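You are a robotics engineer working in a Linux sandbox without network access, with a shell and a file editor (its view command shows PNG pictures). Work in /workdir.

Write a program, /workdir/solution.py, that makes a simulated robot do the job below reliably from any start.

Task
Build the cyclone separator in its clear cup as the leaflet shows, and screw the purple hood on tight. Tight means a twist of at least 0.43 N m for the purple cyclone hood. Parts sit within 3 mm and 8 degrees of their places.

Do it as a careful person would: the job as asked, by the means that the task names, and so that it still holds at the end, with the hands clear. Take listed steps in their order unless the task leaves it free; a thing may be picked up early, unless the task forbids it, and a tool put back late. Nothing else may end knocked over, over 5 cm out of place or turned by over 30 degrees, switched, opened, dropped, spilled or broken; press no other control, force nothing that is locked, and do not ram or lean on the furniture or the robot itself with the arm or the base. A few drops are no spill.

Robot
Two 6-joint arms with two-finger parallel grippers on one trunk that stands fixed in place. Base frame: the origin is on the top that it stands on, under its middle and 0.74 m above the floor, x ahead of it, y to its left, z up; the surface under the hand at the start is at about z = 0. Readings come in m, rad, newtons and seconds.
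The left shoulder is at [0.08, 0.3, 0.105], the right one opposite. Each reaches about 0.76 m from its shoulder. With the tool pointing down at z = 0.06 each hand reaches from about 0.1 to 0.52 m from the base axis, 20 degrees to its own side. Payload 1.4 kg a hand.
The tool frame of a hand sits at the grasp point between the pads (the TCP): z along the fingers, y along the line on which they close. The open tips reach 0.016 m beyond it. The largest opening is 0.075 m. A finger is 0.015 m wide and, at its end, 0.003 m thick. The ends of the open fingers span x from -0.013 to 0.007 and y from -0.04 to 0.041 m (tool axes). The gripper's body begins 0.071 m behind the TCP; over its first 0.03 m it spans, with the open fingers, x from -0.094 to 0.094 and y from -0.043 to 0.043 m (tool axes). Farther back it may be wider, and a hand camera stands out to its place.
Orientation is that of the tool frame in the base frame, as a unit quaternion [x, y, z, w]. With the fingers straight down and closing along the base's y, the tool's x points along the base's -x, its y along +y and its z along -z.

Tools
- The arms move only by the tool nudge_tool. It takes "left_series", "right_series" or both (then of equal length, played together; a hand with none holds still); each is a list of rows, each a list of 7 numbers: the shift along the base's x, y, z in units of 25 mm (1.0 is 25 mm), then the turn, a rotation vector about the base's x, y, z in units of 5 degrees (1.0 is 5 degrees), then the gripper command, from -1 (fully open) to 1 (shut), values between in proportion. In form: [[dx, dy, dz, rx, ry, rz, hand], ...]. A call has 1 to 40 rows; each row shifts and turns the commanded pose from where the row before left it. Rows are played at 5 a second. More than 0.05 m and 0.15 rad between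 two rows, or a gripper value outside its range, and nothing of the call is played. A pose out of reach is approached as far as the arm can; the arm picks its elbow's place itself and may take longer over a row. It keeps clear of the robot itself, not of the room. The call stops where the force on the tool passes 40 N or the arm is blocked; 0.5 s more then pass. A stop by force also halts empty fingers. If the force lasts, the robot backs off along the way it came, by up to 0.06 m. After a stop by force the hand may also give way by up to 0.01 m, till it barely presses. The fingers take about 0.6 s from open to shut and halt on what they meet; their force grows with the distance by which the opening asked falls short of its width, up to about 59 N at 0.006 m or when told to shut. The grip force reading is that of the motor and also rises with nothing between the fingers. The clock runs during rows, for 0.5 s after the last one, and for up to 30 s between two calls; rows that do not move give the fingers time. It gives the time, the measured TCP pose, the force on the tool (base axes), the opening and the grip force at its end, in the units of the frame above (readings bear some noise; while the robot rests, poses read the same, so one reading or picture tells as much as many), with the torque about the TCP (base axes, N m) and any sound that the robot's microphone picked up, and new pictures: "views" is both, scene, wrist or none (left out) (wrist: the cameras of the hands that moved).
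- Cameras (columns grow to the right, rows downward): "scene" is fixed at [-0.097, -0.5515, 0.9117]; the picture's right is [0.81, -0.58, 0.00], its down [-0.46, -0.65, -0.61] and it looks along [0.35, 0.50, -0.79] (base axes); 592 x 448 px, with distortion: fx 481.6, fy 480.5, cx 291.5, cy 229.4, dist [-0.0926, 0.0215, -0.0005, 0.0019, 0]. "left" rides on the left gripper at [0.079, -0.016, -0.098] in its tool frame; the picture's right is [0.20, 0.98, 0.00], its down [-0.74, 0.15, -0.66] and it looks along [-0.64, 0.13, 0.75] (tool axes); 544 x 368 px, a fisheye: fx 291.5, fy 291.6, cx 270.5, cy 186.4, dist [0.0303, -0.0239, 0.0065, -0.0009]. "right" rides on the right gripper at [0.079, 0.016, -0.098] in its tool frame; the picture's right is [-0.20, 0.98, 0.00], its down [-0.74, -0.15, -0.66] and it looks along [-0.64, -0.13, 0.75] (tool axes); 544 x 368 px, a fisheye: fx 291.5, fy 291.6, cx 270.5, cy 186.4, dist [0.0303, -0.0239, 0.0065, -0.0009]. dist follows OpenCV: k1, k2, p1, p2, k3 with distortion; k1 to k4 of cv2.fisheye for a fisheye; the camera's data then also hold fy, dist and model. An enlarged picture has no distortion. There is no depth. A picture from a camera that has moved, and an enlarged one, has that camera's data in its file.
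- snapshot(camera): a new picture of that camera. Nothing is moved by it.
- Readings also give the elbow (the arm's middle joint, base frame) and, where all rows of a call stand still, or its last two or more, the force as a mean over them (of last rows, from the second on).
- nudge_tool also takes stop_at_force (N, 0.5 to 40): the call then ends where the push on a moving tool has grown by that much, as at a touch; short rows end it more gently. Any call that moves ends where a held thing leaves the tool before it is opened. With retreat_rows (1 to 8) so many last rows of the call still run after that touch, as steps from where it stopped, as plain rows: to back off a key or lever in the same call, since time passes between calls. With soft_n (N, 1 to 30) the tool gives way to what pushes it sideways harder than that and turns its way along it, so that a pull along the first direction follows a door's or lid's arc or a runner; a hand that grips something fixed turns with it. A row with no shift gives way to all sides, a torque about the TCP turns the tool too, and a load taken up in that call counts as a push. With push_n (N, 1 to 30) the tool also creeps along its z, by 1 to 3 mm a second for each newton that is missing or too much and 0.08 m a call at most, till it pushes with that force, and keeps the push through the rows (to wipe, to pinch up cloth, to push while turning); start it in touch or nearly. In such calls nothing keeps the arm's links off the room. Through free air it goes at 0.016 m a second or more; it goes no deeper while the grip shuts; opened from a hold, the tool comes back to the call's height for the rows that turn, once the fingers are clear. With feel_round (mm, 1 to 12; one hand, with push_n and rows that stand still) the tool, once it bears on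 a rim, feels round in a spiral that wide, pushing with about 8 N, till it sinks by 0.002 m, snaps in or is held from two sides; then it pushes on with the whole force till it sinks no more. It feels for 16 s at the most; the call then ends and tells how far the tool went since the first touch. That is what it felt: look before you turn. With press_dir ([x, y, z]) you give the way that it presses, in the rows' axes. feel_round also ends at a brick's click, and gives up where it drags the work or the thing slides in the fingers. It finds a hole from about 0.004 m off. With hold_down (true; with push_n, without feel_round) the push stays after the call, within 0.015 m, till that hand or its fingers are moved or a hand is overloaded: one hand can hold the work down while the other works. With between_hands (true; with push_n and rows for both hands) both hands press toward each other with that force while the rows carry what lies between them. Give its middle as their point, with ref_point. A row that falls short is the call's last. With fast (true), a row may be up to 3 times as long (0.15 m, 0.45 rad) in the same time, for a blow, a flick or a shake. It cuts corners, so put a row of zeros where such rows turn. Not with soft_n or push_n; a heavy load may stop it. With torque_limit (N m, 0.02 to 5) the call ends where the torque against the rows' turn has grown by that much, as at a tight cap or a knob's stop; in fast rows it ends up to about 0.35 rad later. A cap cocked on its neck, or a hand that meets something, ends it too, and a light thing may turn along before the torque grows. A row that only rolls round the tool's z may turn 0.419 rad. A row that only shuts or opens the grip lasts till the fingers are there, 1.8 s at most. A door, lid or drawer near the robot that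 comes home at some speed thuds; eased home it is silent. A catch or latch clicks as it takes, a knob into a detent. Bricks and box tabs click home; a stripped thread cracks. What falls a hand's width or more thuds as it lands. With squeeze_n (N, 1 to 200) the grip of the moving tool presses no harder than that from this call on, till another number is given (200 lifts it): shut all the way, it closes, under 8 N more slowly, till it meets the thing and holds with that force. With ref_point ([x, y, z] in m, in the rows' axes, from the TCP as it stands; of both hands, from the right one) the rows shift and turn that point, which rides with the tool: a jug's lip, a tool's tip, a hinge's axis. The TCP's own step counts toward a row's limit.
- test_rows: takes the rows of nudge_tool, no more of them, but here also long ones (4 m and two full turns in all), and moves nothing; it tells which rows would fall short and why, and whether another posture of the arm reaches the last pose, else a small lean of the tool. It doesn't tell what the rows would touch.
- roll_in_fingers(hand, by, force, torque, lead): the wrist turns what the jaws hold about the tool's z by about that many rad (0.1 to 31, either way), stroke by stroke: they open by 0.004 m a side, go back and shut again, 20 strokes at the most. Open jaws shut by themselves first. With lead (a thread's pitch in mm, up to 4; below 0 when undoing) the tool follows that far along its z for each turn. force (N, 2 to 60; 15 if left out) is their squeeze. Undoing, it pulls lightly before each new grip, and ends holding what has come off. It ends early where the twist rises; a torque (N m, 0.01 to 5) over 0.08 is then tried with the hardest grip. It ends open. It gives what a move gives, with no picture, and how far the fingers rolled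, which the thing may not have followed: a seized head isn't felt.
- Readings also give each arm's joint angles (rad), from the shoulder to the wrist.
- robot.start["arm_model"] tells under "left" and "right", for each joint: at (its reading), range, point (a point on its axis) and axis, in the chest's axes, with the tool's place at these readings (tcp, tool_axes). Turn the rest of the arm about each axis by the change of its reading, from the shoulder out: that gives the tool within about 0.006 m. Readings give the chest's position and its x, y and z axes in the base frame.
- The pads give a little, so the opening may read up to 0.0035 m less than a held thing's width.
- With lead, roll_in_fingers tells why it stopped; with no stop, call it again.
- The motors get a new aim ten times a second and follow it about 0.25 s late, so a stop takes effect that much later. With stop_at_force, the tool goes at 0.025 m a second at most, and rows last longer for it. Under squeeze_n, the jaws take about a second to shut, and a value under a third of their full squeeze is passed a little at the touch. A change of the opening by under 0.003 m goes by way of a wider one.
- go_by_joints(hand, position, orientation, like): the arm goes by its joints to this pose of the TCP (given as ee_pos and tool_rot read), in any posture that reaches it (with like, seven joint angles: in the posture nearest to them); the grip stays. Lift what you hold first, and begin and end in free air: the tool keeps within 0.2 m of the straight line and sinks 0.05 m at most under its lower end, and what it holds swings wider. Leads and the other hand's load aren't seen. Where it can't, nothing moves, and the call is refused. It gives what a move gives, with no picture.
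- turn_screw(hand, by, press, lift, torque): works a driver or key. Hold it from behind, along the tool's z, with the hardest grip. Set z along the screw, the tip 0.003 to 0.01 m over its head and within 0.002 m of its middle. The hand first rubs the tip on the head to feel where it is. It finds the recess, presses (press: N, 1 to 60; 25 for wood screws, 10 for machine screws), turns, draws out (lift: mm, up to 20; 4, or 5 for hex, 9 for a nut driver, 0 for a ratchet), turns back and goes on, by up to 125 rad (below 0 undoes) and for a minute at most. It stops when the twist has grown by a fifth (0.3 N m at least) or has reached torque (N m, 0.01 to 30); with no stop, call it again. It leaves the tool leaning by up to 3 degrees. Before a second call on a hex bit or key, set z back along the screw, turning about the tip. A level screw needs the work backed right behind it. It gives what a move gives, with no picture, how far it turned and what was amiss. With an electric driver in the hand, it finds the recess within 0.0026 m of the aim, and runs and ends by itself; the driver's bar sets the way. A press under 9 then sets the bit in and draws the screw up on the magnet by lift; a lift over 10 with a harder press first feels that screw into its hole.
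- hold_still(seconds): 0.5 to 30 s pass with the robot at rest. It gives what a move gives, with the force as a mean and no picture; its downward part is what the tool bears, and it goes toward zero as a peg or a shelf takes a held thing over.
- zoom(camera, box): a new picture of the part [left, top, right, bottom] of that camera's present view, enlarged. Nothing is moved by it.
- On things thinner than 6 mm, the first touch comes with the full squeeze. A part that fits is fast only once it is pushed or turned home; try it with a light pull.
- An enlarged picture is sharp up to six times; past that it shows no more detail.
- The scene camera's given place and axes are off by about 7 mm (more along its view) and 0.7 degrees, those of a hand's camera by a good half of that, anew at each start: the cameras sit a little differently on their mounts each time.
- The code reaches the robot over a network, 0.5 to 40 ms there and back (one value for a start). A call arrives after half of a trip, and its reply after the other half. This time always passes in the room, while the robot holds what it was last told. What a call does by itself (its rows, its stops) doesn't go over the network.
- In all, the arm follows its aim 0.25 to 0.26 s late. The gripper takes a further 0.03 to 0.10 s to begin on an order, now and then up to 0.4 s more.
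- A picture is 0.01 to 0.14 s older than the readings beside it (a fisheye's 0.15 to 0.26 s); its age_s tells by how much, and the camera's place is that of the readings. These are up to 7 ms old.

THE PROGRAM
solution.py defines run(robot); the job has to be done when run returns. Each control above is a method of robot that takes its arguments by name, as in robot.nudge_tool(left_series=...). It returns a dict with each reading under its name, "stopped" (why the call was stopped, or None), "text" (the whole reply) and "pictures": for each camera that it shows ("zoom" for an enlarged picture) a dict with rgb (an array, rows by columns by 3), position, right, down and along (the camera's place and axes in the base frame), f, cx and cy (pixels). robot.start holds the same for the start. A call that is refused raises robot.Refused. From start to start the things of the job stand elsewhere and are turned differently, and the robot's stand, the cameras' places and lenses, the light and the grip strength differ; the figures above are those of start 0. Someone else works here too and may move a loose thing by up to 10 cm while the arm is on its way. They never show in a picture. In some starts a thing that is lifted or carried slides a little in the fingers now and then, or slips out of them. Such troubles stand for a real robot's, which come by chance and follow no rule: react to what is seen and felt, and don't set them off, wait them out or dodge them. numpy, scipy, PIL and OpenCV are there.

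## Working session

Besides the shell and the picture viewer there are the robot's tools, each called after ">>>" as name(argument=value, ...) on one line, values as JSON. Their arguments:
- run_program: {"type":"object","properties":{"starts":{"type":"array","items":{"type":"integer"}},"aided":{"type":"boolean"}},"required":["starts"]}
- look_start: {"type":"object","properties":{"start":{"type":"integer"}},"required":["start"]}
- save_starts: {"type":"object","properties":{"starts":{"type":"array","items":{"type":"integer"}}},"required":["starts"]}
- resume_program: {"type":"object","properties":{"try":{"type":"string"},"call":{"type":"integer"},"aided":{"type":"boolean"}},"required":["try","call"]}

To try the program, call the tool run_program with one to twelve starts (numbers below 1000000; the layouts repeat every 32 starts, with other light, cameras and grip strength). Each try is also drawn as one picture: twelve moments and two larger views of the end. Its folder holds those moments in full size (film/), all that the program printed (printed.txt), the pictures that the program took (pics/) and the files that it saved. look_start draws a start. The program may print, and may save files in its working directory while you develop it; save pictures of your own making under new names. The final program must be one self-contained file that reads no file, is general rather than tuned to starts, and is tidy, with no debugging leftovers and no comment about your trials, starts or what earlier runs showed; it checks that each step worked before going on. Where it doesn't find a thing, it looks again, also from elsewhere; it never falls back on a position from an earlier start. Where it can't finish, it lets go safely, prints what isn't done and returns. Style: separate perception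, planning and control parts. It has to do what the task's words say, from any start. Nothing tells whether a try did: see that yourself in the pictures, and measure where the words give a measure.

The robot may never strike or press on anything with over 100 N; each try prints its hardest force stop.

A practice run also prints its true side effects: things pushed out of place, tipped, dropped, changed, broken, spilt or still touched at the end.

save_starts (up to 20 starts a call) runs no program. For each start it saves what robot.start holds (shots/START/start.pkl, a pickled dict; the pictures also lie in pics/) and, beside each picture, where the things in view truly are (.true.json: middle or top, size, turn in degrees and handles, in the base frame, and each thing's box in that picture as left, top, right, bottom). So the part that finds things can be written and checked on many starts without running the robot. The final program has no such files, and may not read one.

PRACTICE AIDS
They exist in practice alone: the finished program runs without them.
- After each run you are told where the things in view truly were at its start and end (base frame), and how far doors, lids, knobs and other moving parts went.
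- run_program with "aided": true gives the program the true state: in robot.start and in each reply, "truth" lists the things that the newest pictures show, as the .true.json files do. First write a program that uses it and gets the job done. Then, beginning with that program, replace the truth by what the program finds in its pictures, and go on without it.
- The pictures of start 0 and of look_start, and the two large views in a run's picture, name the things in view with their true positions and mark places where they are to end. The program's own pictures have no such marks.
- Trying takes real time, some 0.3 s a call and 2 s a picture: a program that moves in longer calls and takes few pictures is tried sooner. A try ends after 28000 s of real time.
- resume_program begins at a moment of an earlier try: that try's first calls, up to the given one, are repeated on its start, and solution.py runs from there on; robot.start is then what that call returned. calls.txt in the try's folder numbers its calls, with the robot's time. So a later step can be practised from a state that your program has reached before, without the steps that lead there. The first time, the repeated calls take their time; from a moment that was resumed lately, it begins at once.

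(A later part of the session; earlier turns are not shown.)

```bash
cd /workdir && ls -la . dev runs && cat mk.sh && cat dev/exp_lib2.py && cat dev/e6.py
```

```text
.:
total 64
drwxr-xr-x  7 agent agent  4096 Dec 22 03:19 .
drwxr-xr-x 22 root  root   4096 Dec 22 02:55 ..
drwxr-xr-x  2 agent agent  4096 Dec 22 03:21 dev
-rw-r--r--  1 agent agent   288 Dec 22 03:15 dump.py
-rw-r--r--  1 agent agent   103 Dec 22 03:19 mk.sh
-rw-r--r--  1 agent agent   442 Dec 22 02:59 mont.py
drwxr-xr-x  2 agent agent  4096 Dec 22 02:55 pics
drwxr-xr-x 12 agent agent  4096 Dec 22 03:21 runs
drwxr-xr-x 18 agent agent  4096 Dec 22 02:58 shots
-rw-r--r--  1 agent agent 18421 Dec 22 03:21 solution.py
drwxr-xr-x  3 agent agent  4096 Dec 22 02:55 start0

dev:
total 80
drwxr-xr-x 2 agent agent 4096 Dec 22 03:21 .
drwxr-xr-x 7 agent agent 4096 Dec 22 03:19 ..
-rw-r--r-- 1 agent agent  598 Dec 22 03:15 base.py
-rw-r--r-- 1 agent agent  362 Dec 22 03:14 cal0.py
-rw-r--r-- 1 agent agent 1852 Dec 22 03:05 cam.py
-rw-r--r-- 1 agent agent 1112 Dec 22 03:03 e1.py
-rw-r--r-- 1 agent agent 1337 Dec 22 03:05 e2.py
-rw-r--r-- 1 agent agent 2014 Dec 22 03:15 e3.py
-rw-r--r-- 1 agent agent  557 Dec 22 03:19 e4.py
-rw-r--r-- 1 agent agent 1044 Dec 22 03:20 e5.py
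-rw-r--r-- 1 agent agent  477 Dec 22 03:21 e6.py
-rw-r--r-- 1 agent agent 4966 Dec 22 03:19 exp_lib2.py
-rw-r--r-- 1 agent agent 2326 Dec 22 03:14 explore_lib.py
-rw-r--r-- 1 agent agent 8334 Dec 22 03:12 geo.py
-rw-r--r-- 1 agent agent 1717 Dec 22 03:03 kin.py
-rw-r--r-- 1 agent agent  713 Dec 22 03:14 model0.py
-rw-r--r-- 1 agent agent 2727 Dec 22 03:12 shapes0.py

runs:
total 48
drwxr-xr-x 12 agent agent 4096 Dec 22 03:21 .
drwxr-xr-x  7 agent agent 4096 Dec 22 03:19 ..
drwxr-xr-x  4 agent agent 4096 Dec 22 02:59 002_start0
drwxr-xr-x  3 agent agent 4096 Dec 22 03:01 003_start4
drwxr-xr-x  4 agent agent 4096 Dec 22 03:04 004_start0
drwxr-xr-x  4 agent agent 4096 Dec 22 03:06 005_start0
drwxr-xr-x  4 agent agent 4096 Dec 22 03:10 006_start0
drwxr-xr-x  4 agent agent 4096 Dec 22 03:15 007_start0
drwxr-xr-x  4 agent agent 4096 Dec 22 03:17 008_start0
drwxr-xr-x  4 agent agent 4096 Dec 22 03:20 009_start0
drwxr-xr-x  4 agent agent 4096 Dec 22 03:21 010_start0
drwxr-xr-x  4 agent agent 4096 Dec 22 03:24 011_start0
cat dev/kin.py dev/cam.py dev/geo.py dev/model0.py dev/cal0.py dev/exp_lib2.py dev/$1.py > solution.py
import time,pickle,os
d=np.radians
DEAD=d([0.32,0.55,0.35,0.25,0.3,0.35])
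class E:
    def __init__(s,robot,cal):
        s.r=robot; s.last=robot.start; s.A={h:Arm(h,cal[h]) for h in SIDE}; s.log=[]
        s.qc={h:s.q(h) for h in SIDE}; s.w={h:s.last[h+'_gripper_width'] for h in SIDE}; s.dir={h:np.zeros(6) for h in SIDE}
        s.truth={}
    def q(s,h): return q6(s.last[h+'_joint angles'])
    def tool(s,h): return s.A[h].tool(s.q(h))
    def note(s,r):
        s.last=r
        extra=[l for l in r['text'].split('\n') if not l.startswith(('left','right','chest','clock','truth'))]
        if extra: print('   >>',extra)
    def play(s,h,Qs,**kw):
        rows=[]; pp,RR=fk(h,s.qc[h]); g=float(np.clip(1-2*s.w[h]/0.075,-1,1))
        for q in Qs:
            pn,Rn=fk(h,q); rows.append([float(v) for v in [*((pn-pp)/0.025),*(rotv(Rn@RR.T)/d(5)),g]]); pp,RR=pn,Rn
        while rows: s.note(s.r.nudge_tool(**{h+'_series':rows[:40]},**kw)); rows=rows[40:]
        s.qc[h]=Qs[-1]
    def sol(s,h,T):
        q=s.A[h].solve(T); assert margin(q)>0,(h,T,q); return q
    def go(s,h,T,step=0.03,line=False,**kw):
        q1=s.sol(h,T); q0=s.q(h); T0=s.tool(h)
        n=int(max(np.linalg.norm(T[:3,3]-T0[:3,3])/step,np.linalg.norm(rotv(T[:3,:3]@T0[:3,:3].T))/0.08,np.abs(q1-q0).max()/0.1))+1
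        if line:
            w=rotv(T[:3,:3]@T0[:3,:3].T); Q=[s.sol(h,pose(rotm(w*t)@T0[:3,:3],T0[:3,3]+t*(T[:3,3]-T0[:3,3]))) for t in np.arange(1,n+1)/n]
        else: Q=[q0+(q1-q0)*t for t in np.arange(1,n+1)/n]
        dq=np.diff([q0]+Q,axis=0); lag=s.qc[h]-q0; out=[]
        for q,v in zip(Q,dq):
            big=np.abs(v)>d(0.06); lag=np.where(big,DEAD*np.sign(v),lag); out.append(q+lag)
        s.play(h,out+[out[-1]]*(n>2),**kw); s.rep(h,T,'go')
    def fine(s,h,T,tol=0.0007,n=5):
        for i in range(n):
            if np.linalg.norm((s.tool(h)-T)[:3,3])<tol: break
            e=s.sol(h,T)-s.q(h); lag=s.qc[h]-s.q(h)
            new=np.where(e*lag>0,np.sign(e)*np.maximum(np.abs(lag),0.7*DEAD),np.sign(e)*DEAD*0.7)
            s.play(h,[np.where(np.abs(e)>d(0.07),s.q(h)+e+new,s.qc[h])])
        s.rep(h,T,'fine%d'%i)
    def rep(s,h,T,tag):
        M=s.tool(h); print('%6.1f'%s.last['clock'],tag,h[0],'z %.1f'%(M[2,3]*1000),'err',np.round((M-T)[:3,3]*1000,1),np.round(np.degrees(rotv(M[:3,:3]@T[:3,:3].T)),1),'F',s.last[h+'_ft_force'],'M',s.last[h+'_moment'],'w',s.last[h+'_gripper_width'],s.last[h+'_grip_force'],s.last['stopped'] or '')
    def grip(s,h,w,**kw):
        s.w[h]=w; s.play(h,[s.qc[h]]*3,**kw); print('   grip',w,s.last[h+'_gripper_width'],s.last[h+'_grip_force'])
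    def shot(s,cam,box=None,tag='',show=()):
        if box is not None: box=np.clip(box,0,[592,448,592,448] if cam=='scene' else [544,368,544,368])
        r=s.r.snapshot(camera=cam) if box is None else s.r.zoom(camera=cam,box=[int(b) for b in box])
        pic=list(r['pictures'].values())[0]
        s.log.append(dict(cam=cam,tag=tag,box=box,pic=pic,truth=r.get('truth'),read={k:v for k,v in s.last.items() if k not in('pictures','truth','text','arm_model')}))
        for t in r.get('truth') or []:
            if any(n in t['name'] for n in show): print('   TRUE',t['name'],t['centre'],t['yaw'],t['tilt'],t['foot_top_z'])
        return r
    def scene(s,P,w=45,**kw):
        u,v=Cam(s.sc).proj(P); return s.shot('scene',[u-w,v-w,u+w,v+w],**kw)
    def save(s): pickle.dump(s.log,open('log.pkl','wb')); print((' '*199+'\n')*13)
def up(T,z): return pose(None,(0,0,z))@T
def run(robot):
    x=E(robot,CAL0); x.sc={'position':[-0.097,-0.5515,0.9117],'right':[0.815,-0.5794,0.0],'down':[-0.4592,-0.646,-0.6098],'along':[0.3533,0.497,-0.7926],'f':481.6,'cx':291.5,'cy':229.4}
    try: script(x,robot)
    except Exception:
        import traceback; print(traceback.format_exc()[-700:])
    x.save()
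CUP=np.array([0.292,0.065,0])
def pick(x,h,name,p,yaw,pitch,w,zc=0.15,**kw):
    T=pose(ori(d(yaw),d(pitch)),p); x.w[h]=w
    x.go(h,up(T,zc-p[2])); x.go(h,up(T,0.04),line=True); x.fine(h,up(T,0.04)); x.shot(h,tag='pre '+name)
    x.go(h,T,0.01,line=True); x.fine(h,T); x.grip(h,0,**kw); x.rep(h,T,'held'); x.shot(h,tag='grip '+name,show=[name])
    x.go(h,up(T,zc-p[2]),line=True); x.shot(h,tag='lifted '+name,show=[name]); print(x.tool(h)[:3,3])
def lower(x,h,name,T,z0,z1,step=0.003,fmax=8):
    x.go(h,up(T,z0-T[2,3]),line=True); x.fine(h,up(T,z0-T[2,3])); x.shot(h,tag='over '+name,show=[name]); x.scene(CUP+[0,0,.08],tag='over '+name)
    off=x.qc[h]-x.q(h)
    for z in np.arange(z0-step,z1,-step):
        W=up(T,z-T[2,3]); q=x.sol(h,W); v=q-x.sol(h,up(W,0.003)); off=np.where(np.abs(v)>d(0.1),DEAD*np.sign(v),off)
        x.play(h,[q+off]); x.rep(h,W,'down')
        if x.last[h+'_ft_force'][2]>fmax or x.last['stopped']: break
    x.shot(h,tag='down '+name,show=[name])
def release(x,h,name,w,z=0.06):
    T=x.tool(h); x.play(h,[x.q(h)]); x.grip(h,w); x.go(h,up(T,z),0.015,line=True); x.shot(h,tag='after '+name,show=[name]); x.scene(CUP+[0,0,.08],tag='after '+name)
def script(x,robot):
    h='left'
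    pick(x,h,'skirt',(0.258,0.349,0.034),10,5,0.072,zc=0.16)
    T=pose(ori(d(-45),d(5)),CUP+[0,0,0.16]); x.go(h,T)
    lower(x,h,'skirt',T,0.11,0.05,fmax=12); release(x,h,'skirt',0.066,0.06)
    pick(x,h,'shroud',np.array([0.442,0.268,0.05])+rz(d(-10))@[0,0.055,0],-10,22,0.03,zc=0.17)
    T=pose(ori(d(-40),d(22)),CUP+[0,0,0.17]+rz(d(-40))@[0,0.055,0]); x.go(h,T)
    lower(x,h,'shroud',T,0.15,0.06,fmax=25); release(x,h,'shroud',0.02,0.05)
```

```bash
cd /workdir && cat dev/kin.py dev/cam.py dev/geo.py
```

```text
import numpy as np
from scipy.spatial.transform import Rotation as Rot
SIDE={'left':1.0,'right':-1.0}
BASE_X,BASE_Y,SH_OFF,SH_Z=0.06,0.30,0.02,0.105
L1,L2,L2OFF,L3,L4,LX=0.264,0.2523,0.2402,0.074,0.1663,0.044
QLO=np.array([-2.58,-1.535,0.035,-1.5359,0.035,-2.059]); QHI=np.array([3.019,2.059,3.054,1.5359,3.1067,2.059])
def rx(a): c,s=np.cos(a),np.sin(a); return np.array([[1,0,0],[0,c,-s],[0,s,c]])
def ry(a): c,s=np.cos(a),np.sin(a); return np.array([[c,0,s],[0,1,0],[-s,0,c]])
def rz(a): c,s=np.cos(a),np.sin(a); return np.array([[c,-s,0],[s,c,0],[0,0,1]])
def q6(q): q=np.asarray(q,float); return q[[0,1,3,4,5,6]] if len(q)==7 else q
def fk(hand,q):
    q=q6(q); s=SIDE[hand]
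    R=rz(-s*q[0]); p=np.array([BASE_X,s*BASE_Y,SH_Z])+R@[SH_OFF,0,0]
    R=R@ry(q[1]); p=p+R@[0,0,L1]
    R=R@ry(q[2]); p=p+R@ry(-L2OFF)@[0,0,L2]
    R=R@ry(q[3]); p=p+R@[0,0,L3]
    R=R@rx(-s*(q[4]-np.pi/2))@rz(-s*q[5])
    return p+R@[LX,0,L4],R
def ik(hand,p,R):
    s=SIDE[hand]; w=np.asarray(p)-R@[LX,0,L4]-[BASE_X,s*BASE_Y,SH_Z]
    yaw=np.arctan2(w[1],w[0]); M=rz(-yaw)@R
    a=-np.arcsin(np.clip(M[1,2],-1,1)); th=np.arctan2(M[0,2],M[2,2])%(2*np.pi)
    N=rx(-a)@ry(-th)@M; b=np.arctan2(N[1,0],N[0,0])
    r=np.hypot(w[0],w[1])-SH_OFF-L3*np.sin(th); z=w[2]-L3*np.cos(th)
    c=(r*r+z*z-L1*L1-L2*L2)/(2*L1*L2)
    if abs(c)>1: return None
    e=np.arccos(c); q2=np.arctan2(r,z)-np.arctan2(L2*np.sin(e),L1+L2*np.cos(e))
    return np.array([-s*yaw,q2,e+L2OFF,th-q2-e-L2OFF,np.pi/2-s*a,-s*b])
def margin(q): return -1 if q is None else float(min((q-QLO).min(),(QHI-q).min()))
DOWN=np.diag([-1.,1,-1])
def ori(yaw,pitch=0.,roll=0.):
    """heading yaw, fingers pitched outward by pitch"""
    return rz(yaw)@ry(-pitch)@rx(roll)@DOWN
import cv2
class Cam:
    def __init__(s,pic,R=None,p=None):
        s.rgb=pic.get('rgb'); s.p=np.array(pic['position'],float) if p is None else p
        if R is None:
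            R=np.array([pic['right'],pic['down'],pic['along']],float).T; u,_,vt=np.linalg.svd(R); R=u@vt
        s.R=R; s.fx=pic['f']; s.fy=pic.get('fy',pic['f']); s.cx=pic['cx']; s.cy=pic['cy']
        s.model=pic.get('model','pinhole'); s.d=np.array(pic.get('dist',[0]*5),float)
    def pix(s,C):
        x,y,z=C[...,0],C[...,1],C[...,2]; d=s.d
        if s.model=='fisheye':
            r=np.hypot(x,y)+1e-12; t=np.arctan2(r,z); t2=t*t
            k=t*(1+t2*(d[0]+t2*(d[1]+t2*(d[2]+t2*d[3]))))/r; a,b=x*k,y*k
        else:
            z=np.maximum(z,1e-4); a,b=x/z,y/z
            if s.model=='radial':
                r2=a*a+b*b; k=1+r2*(d[0]+r2*(d[1]+r2*d[4]))
                a,b=a*k+2*d[2]*a*b+d[3]*(r2+2*a*a),b*k+d[2]*(r2+2*b*b)+2*d[3]*a*b
        return np.stack([s.fx*a+s.cx,s.fy*b+s.cy],-1)
    def proj(s,P): return s.pix((np.asarray(P,float)-s.p)@s.R)
    def rays_cam(s,uv):
        uv=np.asarray(uv,float); a=(uv[...,0]-s.cx)/s.fx; b=(uv[...,1]-s.cy)/s.fy; d=s.d
        if s.model=='fisheye':
            r=np.hypot(a,b)+1e-12; t=r.copy()
            for _ in range(8):
                t2=t*t; t=r/(1+t2*(d[0]+t2*(d[1]+t2*(d[2]+t2*d[3]))))
            return np.stack([a/r*np.sin(t),b/r*np.sin(t),np.cos(t)],-1)
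        x,y=a,b
        if s.model=='radial':
            for _ in range(10):
                r2=x*x+y*y; k=1+r2*(d[0]+r2*(d[1]+r2*d[4]))
                x,y=(a-2*d[2]*x*y-d[3]*(r2+2*x*x))/k,(b-d[2]*(r2+2*y*y)-2*d[3]*x*y)/k
        v=np.stack([x,y,np.ones_like(x)],-1); return v/np.linalg.norm(v,axis=-1,keepdims=True)
    def rays(s,uv): return s.rays_cam(uv)@s.R.T
    def onz(s,uv,z):
        v=s.rays(uv); return s.p+v*((z-s.p[2])/v[...,2])[...,None]
MM=0.001
def pose(R=None,p=(0,0,0)):
    T=np.eye(4); T[:3,3]=p
    if R is not None: T[:3,:3]=R
    return T
def inv(T): return pose(T[:3,:3].T,-T[:3,:3].T@T[:3,3])
def apply(T,P): return np.asarray(P)@T[:3,:3].T+T[:3,3]
def rotm(v): return cv2.Rodrigues(np.asarray(v,float))[0]
def rotv(R): return Rot.from_matrix(R).as_rotvec()
def twist(d,c):
    """shift d[:3], turn d[3:] about the point c"""
    R=rotm(d[3:]); return pose(R,c+d[:3]-R@c)

class Shape:
    """profile: (r,z[,flag]) in mm; flag 0 = no crease there. holes: (x,y,r,z0,z1). rings: extra circles (x,y,r,z)."""
    def __init__(s,profile=(),holes=(),boxes=(),rings=(),lines=(),clear=False):
        s.profile=np.array([v[:2] for v in profile],float).reshape(-1,2)*MM
        s.holes=np.array(holes,float).reshape(-1,5)*MM
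        s.boxes=np.array(boxes,float).reshape(-1,3,2)*MM
        rings=list(rings)+[(0,0,v[0],v[1]) for v in profile if v[0]>0 and len(v)==2]+[(h[0],h[1],h[2],h[4]) for h in holes]
        s.rings=np.array(rings,float).reshape(-1,4)*MM
        L=[np.array(l,float)*MM for l in lines]
        for b in s.boxes:
            for ax in range(3):
                for i in (0,1):
                    for j in (0,1):
                        e=np.zeros((2,3)); e[:,ax]=b[ax]; e[:,(ax+1)%3]=b[(ax+1)%3,i]; e[:,(ax+2)%3]=b[(ax+2)%3,j]
                        if e[:,2].max()>b[2,0]: L.append(e)
        s.lines=np.array(L).reshape(-1,2,3)
    def edges(s,eye,step,ref=None):
        """points, tangents, curve ids"""
        P,D,I=[],[],[]; k=0; cnt=[]
        def num(length,lo):
            n=ref[len(cnt)] if ref is not None else max(lo,int(length/step)); cnt.append(n); return n
        for x,y,r,z in s.rings:
            n=num(2*np.pi*r,10); a=(np.arange(n)+.5)*2*np.pi/n
            P.append(np.c_[x+r*np.cos(a),y+r*np.sin(a),np.full(n,z)]); D.append(np.c_[-np.sin(a),np.cos(a),np.zeros(n)]); I.append(np.full(n,k)); k+=1
        L=list(s.lines); rho=np.hypot(eye[0],eye[1]); az=np.arctan2(eye[1],eye[0]); ok=[True]*len(L)
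        for (r0,z0),(r1,z1) in zip(s.profile[:-1],s.profile[1:]):
            if z1-z0>0.0035:
                c=(r0+(r1-r0)/(z1-z0)*(eye[2]-z0))/rho
                for sg in (-1,1):
                    a=az+sg*np.arccos(np.clip(c,-1,1)); u=np.array([np.cos(a),np.sin(a)])
                    L.append(np.array([[*(u*r0),z0],[*(u*r1),z1]])); ok.append(abs(c)<0.95)
        for (a,b),o in zip(L,ok):
            l=np.linalg.norm(b-a); n=num(l*o,int(o)); t=(np.arange(n)+.5)/max(n,1)
            P.append(a+t[:,None]*(b-a)); D.append(np.tile((b-a)/l,(n,1))); I.append(np.full(n,k)); k+=1
        return np.vstack(P),np.vstack(D),np.concatenate(I),cnt
    def blocks(s,P,eye,eps=0.0004):
        d=eye-P; far=np.linalg.norm(d,axis=1); d=d/far[:,None]; d[np.abs(d)<1e-9]=1e-9
        hit=np.zeros(len(P),bool)
        def solid(t):
            Q=P+t[:,None]*d; m=(t>eps)&(t<far)
            for x,y,r,_,_ in s.holes: m&=np.hypot(Q[:,0]-x,Q[:,1]-y)>r
            return m,Q
        for (r0,z0),(r1,z1) in zip(s.profile[:-1],s.profile[1:]):
            if abs(z1-z0)<1e-6:
                m,Q=solid((z0-P[:,2])/d[:,2]); r=np.hypot(Q[:,0],Q[:,1]); hit|=m&(r>=min(r0,r1))&(r<=max(r0,r1))
            else:
                k=(r1-r0)/(z1-z0); r=r0+k*(P[:,2]-z0)-0.00005*np.sign(z1-z0)
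                A=d[:,0]**2+d[:,1]**2-(k*d[:,2])**2; B=P[:,0]*d[:,0]+P[:,1]*d[:,1]-r*k*d[:,2]; C=P[:,0]**2+P[:,1]**2-r*r
                disc=B*B-A*C; root=np.sqrt(np.maximum(disc,0))
                for sg in (-1,1):
                    t=(-B+sg*root)/A; z=P[:,2]+t*d[:,2]
                    hit|=(disc>0)&(t>eps)&(t<far)&(z>=min(z0,z1))&(z<=max(z0,z1))
        for b in s.boxes:
            t0=(b[:,0]+5e-5-P)/d; t1=(b[:,1]-5e-5-P)/d
            a=np.minimum(t0,t1).max(1); e=np.maximum(t0,t1).min(1); hit|=(e>a)&(e>eps)&(a<far)
        return hit

class View(Cam):
    def prep(s):
        s.T=pose(s.R,s.p); s.f32=cv2.GaussianBlur(s.rgb.astype(np.float32),(0,0),0.7); s.mask=None; return s
    def setT(s,T): s.T=T; s.R=T[:3,:3]; s.p=T[:3,3]
    def sample(s,uv): return cv2.remap(s.f32,uv[...,0].astype(np.float32),uv[...,1].astype(np.float32),cv2.INTER_CUBIC,borderMode=cv2.BORDER_REPLICATE)

def visible(view,bodies,k,px=5,occl=None):
    shape,T=bodies[k]; eye=apply(inv(T),view.p)
    step=max(px*np.linalg.norm(eye)/view.fx,0.001)
    P,D,I,cnt=shape.edges(eye,step); W=apply(T,P); uv=view.proj(W); h,w=view.rgb.shape[:2]
    m=(uv[:,0]>3)&(uv[:,0]<w-4)&(uv[:,1]>3)&(uv[:,1]<h-4)&((W-view.p)@view.R[:,2]>0.01)
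    if view.mask is not None: m[m]=~view.mask[uv[m,1].astype(int),uv[m,0].astype(int)]
    for sh,To in bodies:
        if m.any(): Ti=inv(To); m[m]=~sh.blocks(apply(Ti,W[m]),apply(Ti,view.p))
    idx=np.flatnonzero(m); t=view.proj(W[m]+D[m]@T[:3,:3].T*1e-4)-uv[m]; t/=np.linalg.norm(t,axis=1,keepdims=True)+1e-12
    return dict(P=P[m],I=I[m],idx=idx,cnt=cnt,eye=eye,step=step,uv=uv[m],n=np.c_[-t[:,1],t[:,0]])

def search(view,uv,n,w,K=4):
    """candidate edge offsets along the normals and their strengths"""
    if len(uv)==0: return np.zeros((0,K)),np.zeros((0,K))
    o=np.arange(-w-2,w+3.); t=np.c_[n[:,1],-n[:,0]]
    c=sum(view.sample(uv[:,None]+n[:,None]*o[None,:,None]+t[:,None]*a) for a in (-1.2,0,1.2))/3
    g=np.linalg.norm(c[:,2:]-c[:,:-2],axis=2); level=c[:,1:-1].mean(2)
    a,b,e=g[:,:-2],g[:,1:-1],g[:,2:]
    peak=(b>a)&(b>=e); off=o[2:-2]+0.5*(a-e)/np.minimum(a-2*b+e,-1e-6)
    st=b/(level[:,1:-1]+40); st=np.where(peak&(st>0.025),st**2/(st**2+0.08**2),0)
    j=np.argsort(-st,axis=1)[:,:K]
    return np.take_along_axis(off,j,1),np.take_along_axis(st,j,1)

def assign(r,off,st,sig):
    e=off-r[:,None]; w=st*np.exp(-0.5*(e/sig)**2); tot=w.sum(1)
    return (w*e).sum(1)/(tot+1e-12),tot/(tot+0.15)*np.minimum(1,(w*st).sum(1)/(tot+1e-12)*1.5)

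def jac(view,W,n,c):
    uv=view.proj(W); g=np.stack([((view.proj(W+1e-5*e)-uv)*n).sum(1) for e in np.eye(3)],1)/1e-5
    return np.c_[g,np.cross(W-c,g)]

def draw(view,bodies,scale=2,px=5):
    im=cv2.resize(view.rgb,None,fx=scale,fy=scale,interpolation=cv2.INTER_CUBIC).copy()
    for k in range(len(bodies)):
        for u,v in visible(view,bodies,k,px)['uv']: cv2.circle(im,(int(((u+.5)*scale-.5)*16),int(((v+.5)*scale-.5)*16)),12,(0,255,0),-1,cv2.LINE_AA,4)
    return im

def edge_maps(view,reach):
    g=cv2.GaussianBlur(view.f32,(0,0),0.8); gx=cv2.Sobel(g,cv2.CV_32F,1,0)/4; gy=cv2.Sobel(g,cv2.CV_32F,0,1)/4
    lev=g.mean(2)+40; xx,xy,yy=(gx*gx).sum(2),(gx*gy).sum(2),(gy*gy).sum(2)
    mag=(xx+yy)/lev**2; mag=mag/(mag+0.08**2); ang=0.5*np.arctan2(2*xy,xx-yy)
    k=cv2.getStructuringElement(cv2.MORPH_ELLIPSE,(2*reach+1,2*reach+1)); M=[]
    for b in range(12):
        m=cv2.GaussianBlur(cv2.dilate(mag*np.cos(ang-b*np.pi/12)**12,k),(0,0),reach*0.7)
        m=m-cv2.blur(m,(31,31))*0.7
        if view.mask is not None: m[view.mask]=0
        m[[0,-1]]=0; m[:,[0,-1]]=0; M.append(m)
    return np.array(M)
def lookup(M,uv,n):
    b=np.round(np.arctan2(n[:,1],n[:,0])/(np.pi/12)).astype(int)%12
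    return M[b,np.clip(uv[...,1]+.5,0,M.shape[1]-1).astype(int),np.clip(uv[...,0]+.5,0,M.shape[2]-1).astype(int)]
def gather(view,bodies,px):
    S=[visible(view,bodies,k,px) for k in range(len(bodies))]
    return np.vstack([apply(b[1],s['P']) for b,s in zip(bodies,S)]),np.vstack([s['uv'] for s in S]),np.vstack([s['n'] for s in S])
def coarse_cam(view,bodies,span=9,roll=6):
    W,uv,n=gather(view,bodies,10); M=edge_maps(view,3); C=(W-view.p)@view.R; best=(-1,None)
    a=np.radians(np.arange(-span,span+.1,0.75))
    for r in np.radians(np.arange(-roll,roll+.1,1.5)):
        Rs=Rot.from_rotvec([(i,j,r) for i in a for j in a]).as_matrix()
        sc=lookup(M,view.pix(C@Rs),n).mean(1); k=sc.argmax()
        if sc[k]>best[0]: best=(sc[k],Rs[k])
    view.setT(view.T@pose(best[1])); return best[0]
def fit_cam(view,bodies,widths=(12,6,3),sig=(0.02,0.05)):
    T0=view.T.copy()
    for w in widths:
        W,uv,n=gather(view,bodies,4); off,st=search(view,uv,n,w); c=view.p.copy()
        for s in np.geomspace(w/2,max(w/5,0.6),5):
            r=((view.proj(W)-uv)*n).sum(1); e,wt=assign(r,off,st,s); J=-jac(view,W,n,view.p)
            H=(J*wt[:,None]).T@J/s**2+np.diag([sig[0]**-2]*3+[sig[1]**-2]*3)
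            d=np.linalg.solve(H,J.T@(wt*e)/s**2); view.setT(twist(d,view.p)@view.T)
    return wt.mean(),np.sqrt((wt*e*e).sum()/wt.sum()),len(wt),H
```

```bash
cd /workdir && cat dev/shapes0.py dev/model0.py dev/cal0.py dev/base.py /tmp/base.py dump.py mont.py
```

```text
def six(R): return [(R*np.cos(a),R*np.sin(a)) for a in np.arange(6)*np.pi/3]
PAR=dict(
 tube=dict(R=25.5,zs=47,R2=23.5,Ri=20.5),
 skirt=dict(R=50,z0=2,Rn=27.5,zn=17,Ri=24.5),
 shroud=dict(Rm=52,zf0=28,zf1=32,Rf=60.5,Ru=57,Ri=53.5,zl=32,Rl=49),
 deck=dict(R=52,t=4,Rh=35,rh=10,rk=8,a=0),
 cone=dict(R=11.7,Ri=9.5,zs=30,Rs=9.5,r0=4.5),
 disc=dict(R=50,z0=10,z1=14,Rh=35,rh=4,rp=11,a=0),
 cartridge=dict(R=27,Ri=11.5,z0=3,z1=27),
 hood=dict(R0=65,z0=10,R=63.5,z1=50,R2=28,z2=80,Rn=18,Ri=14),
 jig=dict(x0=-78,x1=102,y=78,t=9,sx0=-68,sx1=92,sy=68,sr=4,bh=25,b0=62,b1=74,bl=15,hx0=64,hx1=92,hy0=9,hy1=21,ex0=95,ex1=102,ey=15,Rc=61,zc=19),
 stand=dict(x=50,y=75,h=40,hx=25,hy=50,r=10),
)
def build(name,q):
    g=type('g',(),q)
    if name=='tube': return Shape([(g.Ri,0,0),(g.R,0),(g.R,g.zs),(g.R2,g.zs,0),(g.R2,67),(g.Ri,67),(g.Ri,0,0)])
    if name=='skirt': return Shape([(g.R,0),(g.R,g.z0,0),(g.Rn,g.zn),(g.Rn,28),(g.Ri,28),(g.Ri,g.zn),(g.R,0,0)])
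    if name=='shroud': return Shape([(g.Rl,0),(g.Rm,0),(g.Rm,g.zf0,0),(g.Rf,g.zf0),(g.Rf,g.zf1),(g.Ru,g.zf1,0),(g.Ru,50),(g.Ri,50),(g.Ri,g.zl,0),(g.Rl,g.zl),(g.Rl,0,0)])
    if name=='deck': return Shape([(0,0),(g.R,0),(g.R,g.t),(g.rk,g.t),(g.rk,20),(0,20)],holes=[(x,y,g.rh,0,g.t) for x,y in six(g.Rh)])
    if name=='cone': return Shape([(0,0),(g.r0,0),(g.Rs,g.zs,0),(g.R,g.zs),(g.R,54),(g.Ri,54),(g.Ri,g.zs,0),(0,g.zs)])
    if name=='disc': return Shape([(0,g.z0),(g.R,g.z0),(g.R,g.z1),(g.rp,g.z1),(g.rp,36),(0,36)],holes=[(x,y,g.rh,0,g.z1) for x,y in six(g.Rh)])
    if name=='cartridge': return Shape([(g.Ri,0,0),(g.R,0),(g.R,30),(g.Ri,30),(g.Ri,0,0)])
    if name=='hood': return Shape([(0,0),(g.R0,0),(g.R0,g.z0,0),(g.R,g.z0),(g.R,g.z1),(g.R2,g.z2,0),(g.Rn,g.z2),(g.Rn,106),(g.Ri,106),(g.Ri,g.z2,0),(0,g.z2)])
    if name=='jig':
        z=(g.t,g.bh)
        return Shape([(0,g.t),(g.Rc,g.t),(g.Rc,g.zc),(0,g.zc)],boxes=[((g.x0,g.x1),(-g.y,g.y),(0,g.t)),((-g.b1,-g.b0),(-g.bl,g.bl),z),((-g.bl,g.bl),(g.b0,g.b1),z),((-g.bl,g.bl),(-g.b1,-g.b0),z),
            ((g.hx0,g.hx1),(g.hy0,g.hy1),z),((g.hx0,g.hx1),(-g.hy1,-g.hy0),z),((g.ex0,g.ex1),(-g.ey,g.ey),z)],
            rings=[(x,y,g.sr,g.t+.5) for x in (g.sx0,g.sx1) for y in (-g.sy,g.sy)])
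    if name=='stand': return Shape(boxes=[((-g.x,g.x),(-g.y,g.y),(g.h-5,g.h))],rings=[(x,y,g.r,g.h) for x in (-g.hx,g.hx) for y in (-g.hy,0,g.hy)])
def world(truth,par=PAR,shapes=None):
    shapes=shapes or {n:build(n,q) for n,q in par.items()}; B=[];N=[]
    for t in truth:
        n=t['name'].split()[-1]; x,y,_=t['centre']; yaw=np.radians(t['yaw'])
        if n=='cup': n='jig'; x-=0.016; yaw=0
        if n=='stand': yaw+=np.pi/2
        if n in shapes: B.append((shapes[n],pose(rz(yaw),(x,y,0)))); N.append(n)
    return B,N
def nominal_mount(h):
    s=SIDE[h]; r=np.array([0.2028*s,0.9792,0]); a=np.array([-0.643,0.1333*s,0.754]); r/=np.linalg.norm(r); a-=r*(a@r); a/=np.linalg.norm(a)
    return pose(np.c_[r,np.cross(a,r),a],(0.079,-0.016*s,-0.098))
class Arm:
    def __init__(s,h,x=None): s.h=h; s.x=np.zeros(18) if x is None else np.array(x); s.M=nominal_mount(h)
    def base(s): return twist(s.x[6:12],np.array([BASE_X,BASE_Y*SIDE[s.h],0]))
    def tool(s,q): p,R=fk(s.h,q6(q)+s.x[:6]); return s.base()@pose(R,p)
    def mount(s): return twist(s.x[12:18],s.M[:3,3])@s.M
    def cam(s,q): return s.tool(q)@s.mount()
    def solve(s,T):
        T=inv(s.base())@T; q=ik(s.h,T[:3,3],T[:3,:3]); return None if q is None else q-s.x[:6]
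CAL0={'right': [0.00825, -0.00517, 0.00423, 0.08508, 0.01051, 0.0421, 0.0209, -0.00289, -0.00624, -0.00573, -0.0048, 1e-05, 0.00505, -0.00149, -0.00281, -0.00017, -0.00265, 0.00115], 'left': [-0.00838, -0.00068, -0.00566, 0.03035, -0.02589, 0.03812, 0.00649, 0.00357, -0.00677, 0.00364, -0.01264, 1e-05, 0.00227, 0.00124, -0.00519, -0.00061, 0.00793, -0.00091]}
import pickle,numpy as np,cv2
exec(open('/workdir/dev/kin.py').read()); exec(open('/workdir/dev/cam.py').read())
from scipy.optimize import least_squares
np.set_printoptions(precision=4,suppress=True,linewidth=160)
exec(open('/workdir/dev/geo.py').read()); exec(open('/workdir/dev/shapes0.py').read())
def tile(ims,cols,path='/tmp/m.png'):
    h=max(i.shape[0] for i in ims); w=max(i.shape[1] for i in ims); M=np.zeros((h*((len(ims)+cols-1)//cols),w*cols,3),np.uint8)
    for k,i in enumerate(ims): M[k//cols*h:k//cols*h+i.shape[0],k%cols*w:k%cols*w+i.shape[1]]=i
    cv2.imwrite(path,M[...,::-1])
import pickle,numpy as np,cv2
exec(open('/workdir/dev/kin.py').read()); exec(open('/workdir/dev/cam.py').read())
from scipy.optimize import least_squares
np.set_printoptions(precision=4,suppress=True,linewidth=160)
exec(open('/workdir/dev/geo.py').read()); exec(open('/workdir/dev/shapes0.py').read())
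def tile(ims,cols,path='/tmp/m.png'):
    h=max(i.shape[0] for i in ims); w=max(i.shape[1] for i in ims); M=np.zeros((h*((len(ims)+cols-1)//cols),w*cols,3),np.uint8)
    for k,i in enumerate(ims): M[k//cols*h:k//cols*h+i.shape[0],k%cols*w:k%cols*w+i.shape[1]]=i
    cv2.imwrite(path,M[...,::-1])
exec(open('/workdir/dev/model0.py').read()); exec(open('/workdir/dev/cal0.py').read())
import pickle,sys,glob,os
from PIL import Image
for f in glob.glob('/tmp/l*.png'): os.remove(f)
L=pickle.load(open(sys.argv[1]+'/log.pkl','rb'))
for i,l in enumerate(L): Image.fromarray(l['pic']['rgb']).save(f'/tmp/l{i:02d}.png')
print([(i,l['cam'][0],l['tag']) for i,l in enumerate(L)])
import sys
from PIL import Image
out=sys.argv[1]; cols=int(sys.argv[2]); scale=float(sys.argv[3]); fs=sys.argv[4:]
ims=[Image.open(f).convert('RGB') for f in fs]
ims=[i.resize((int(i.width*scale),int(i.height*scale)),Image.LANCZOS) for i in ims]
w=max(i.width for i in ims);h=max(i.height for i in ims)
rows=(len(ims)+cols-1)//cols
M=Image.new('RGB',(w*cols,h*rows))
for k,i in enumerate(ims): M.paste(i,((k%cols)*w,(k//cols)*h))
M.save(out)
```

```bash
cd /workdir && python3 dump.py runs/011_start0 && python3 mont.py /tmp/m.png 4 0.8 /tmp/l0[0-9].png /tmp/l1[0-5].png; ls start0/pics
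```

```text
[(0, 'l', 'pre skirt'), (1, 'l', 'grip skirt'), (2, 'l', 'lifted skirt'), (3, 'l', 'over skirt'), (4, 's', 'over skirt'), (5, 'l', 'down skirt'), (6, 'l', 'after skirt'), (7, 's', 'after skirt'), (8, 'l', 'pre shroud'), (9, 'l', 'grip shroud'), (10, 'l', 'lifted shroud'), (11, 'l', 'over shroud'), (12, 's', 'over shroud'), (13, 'l', 'down shroud'), (14, 'l', 'after shroud'), (15, 's', 'after shroud')]
000_left.json
000_left.png
000_right.json
000_right.png
000_scene.json
000_scene.png
```

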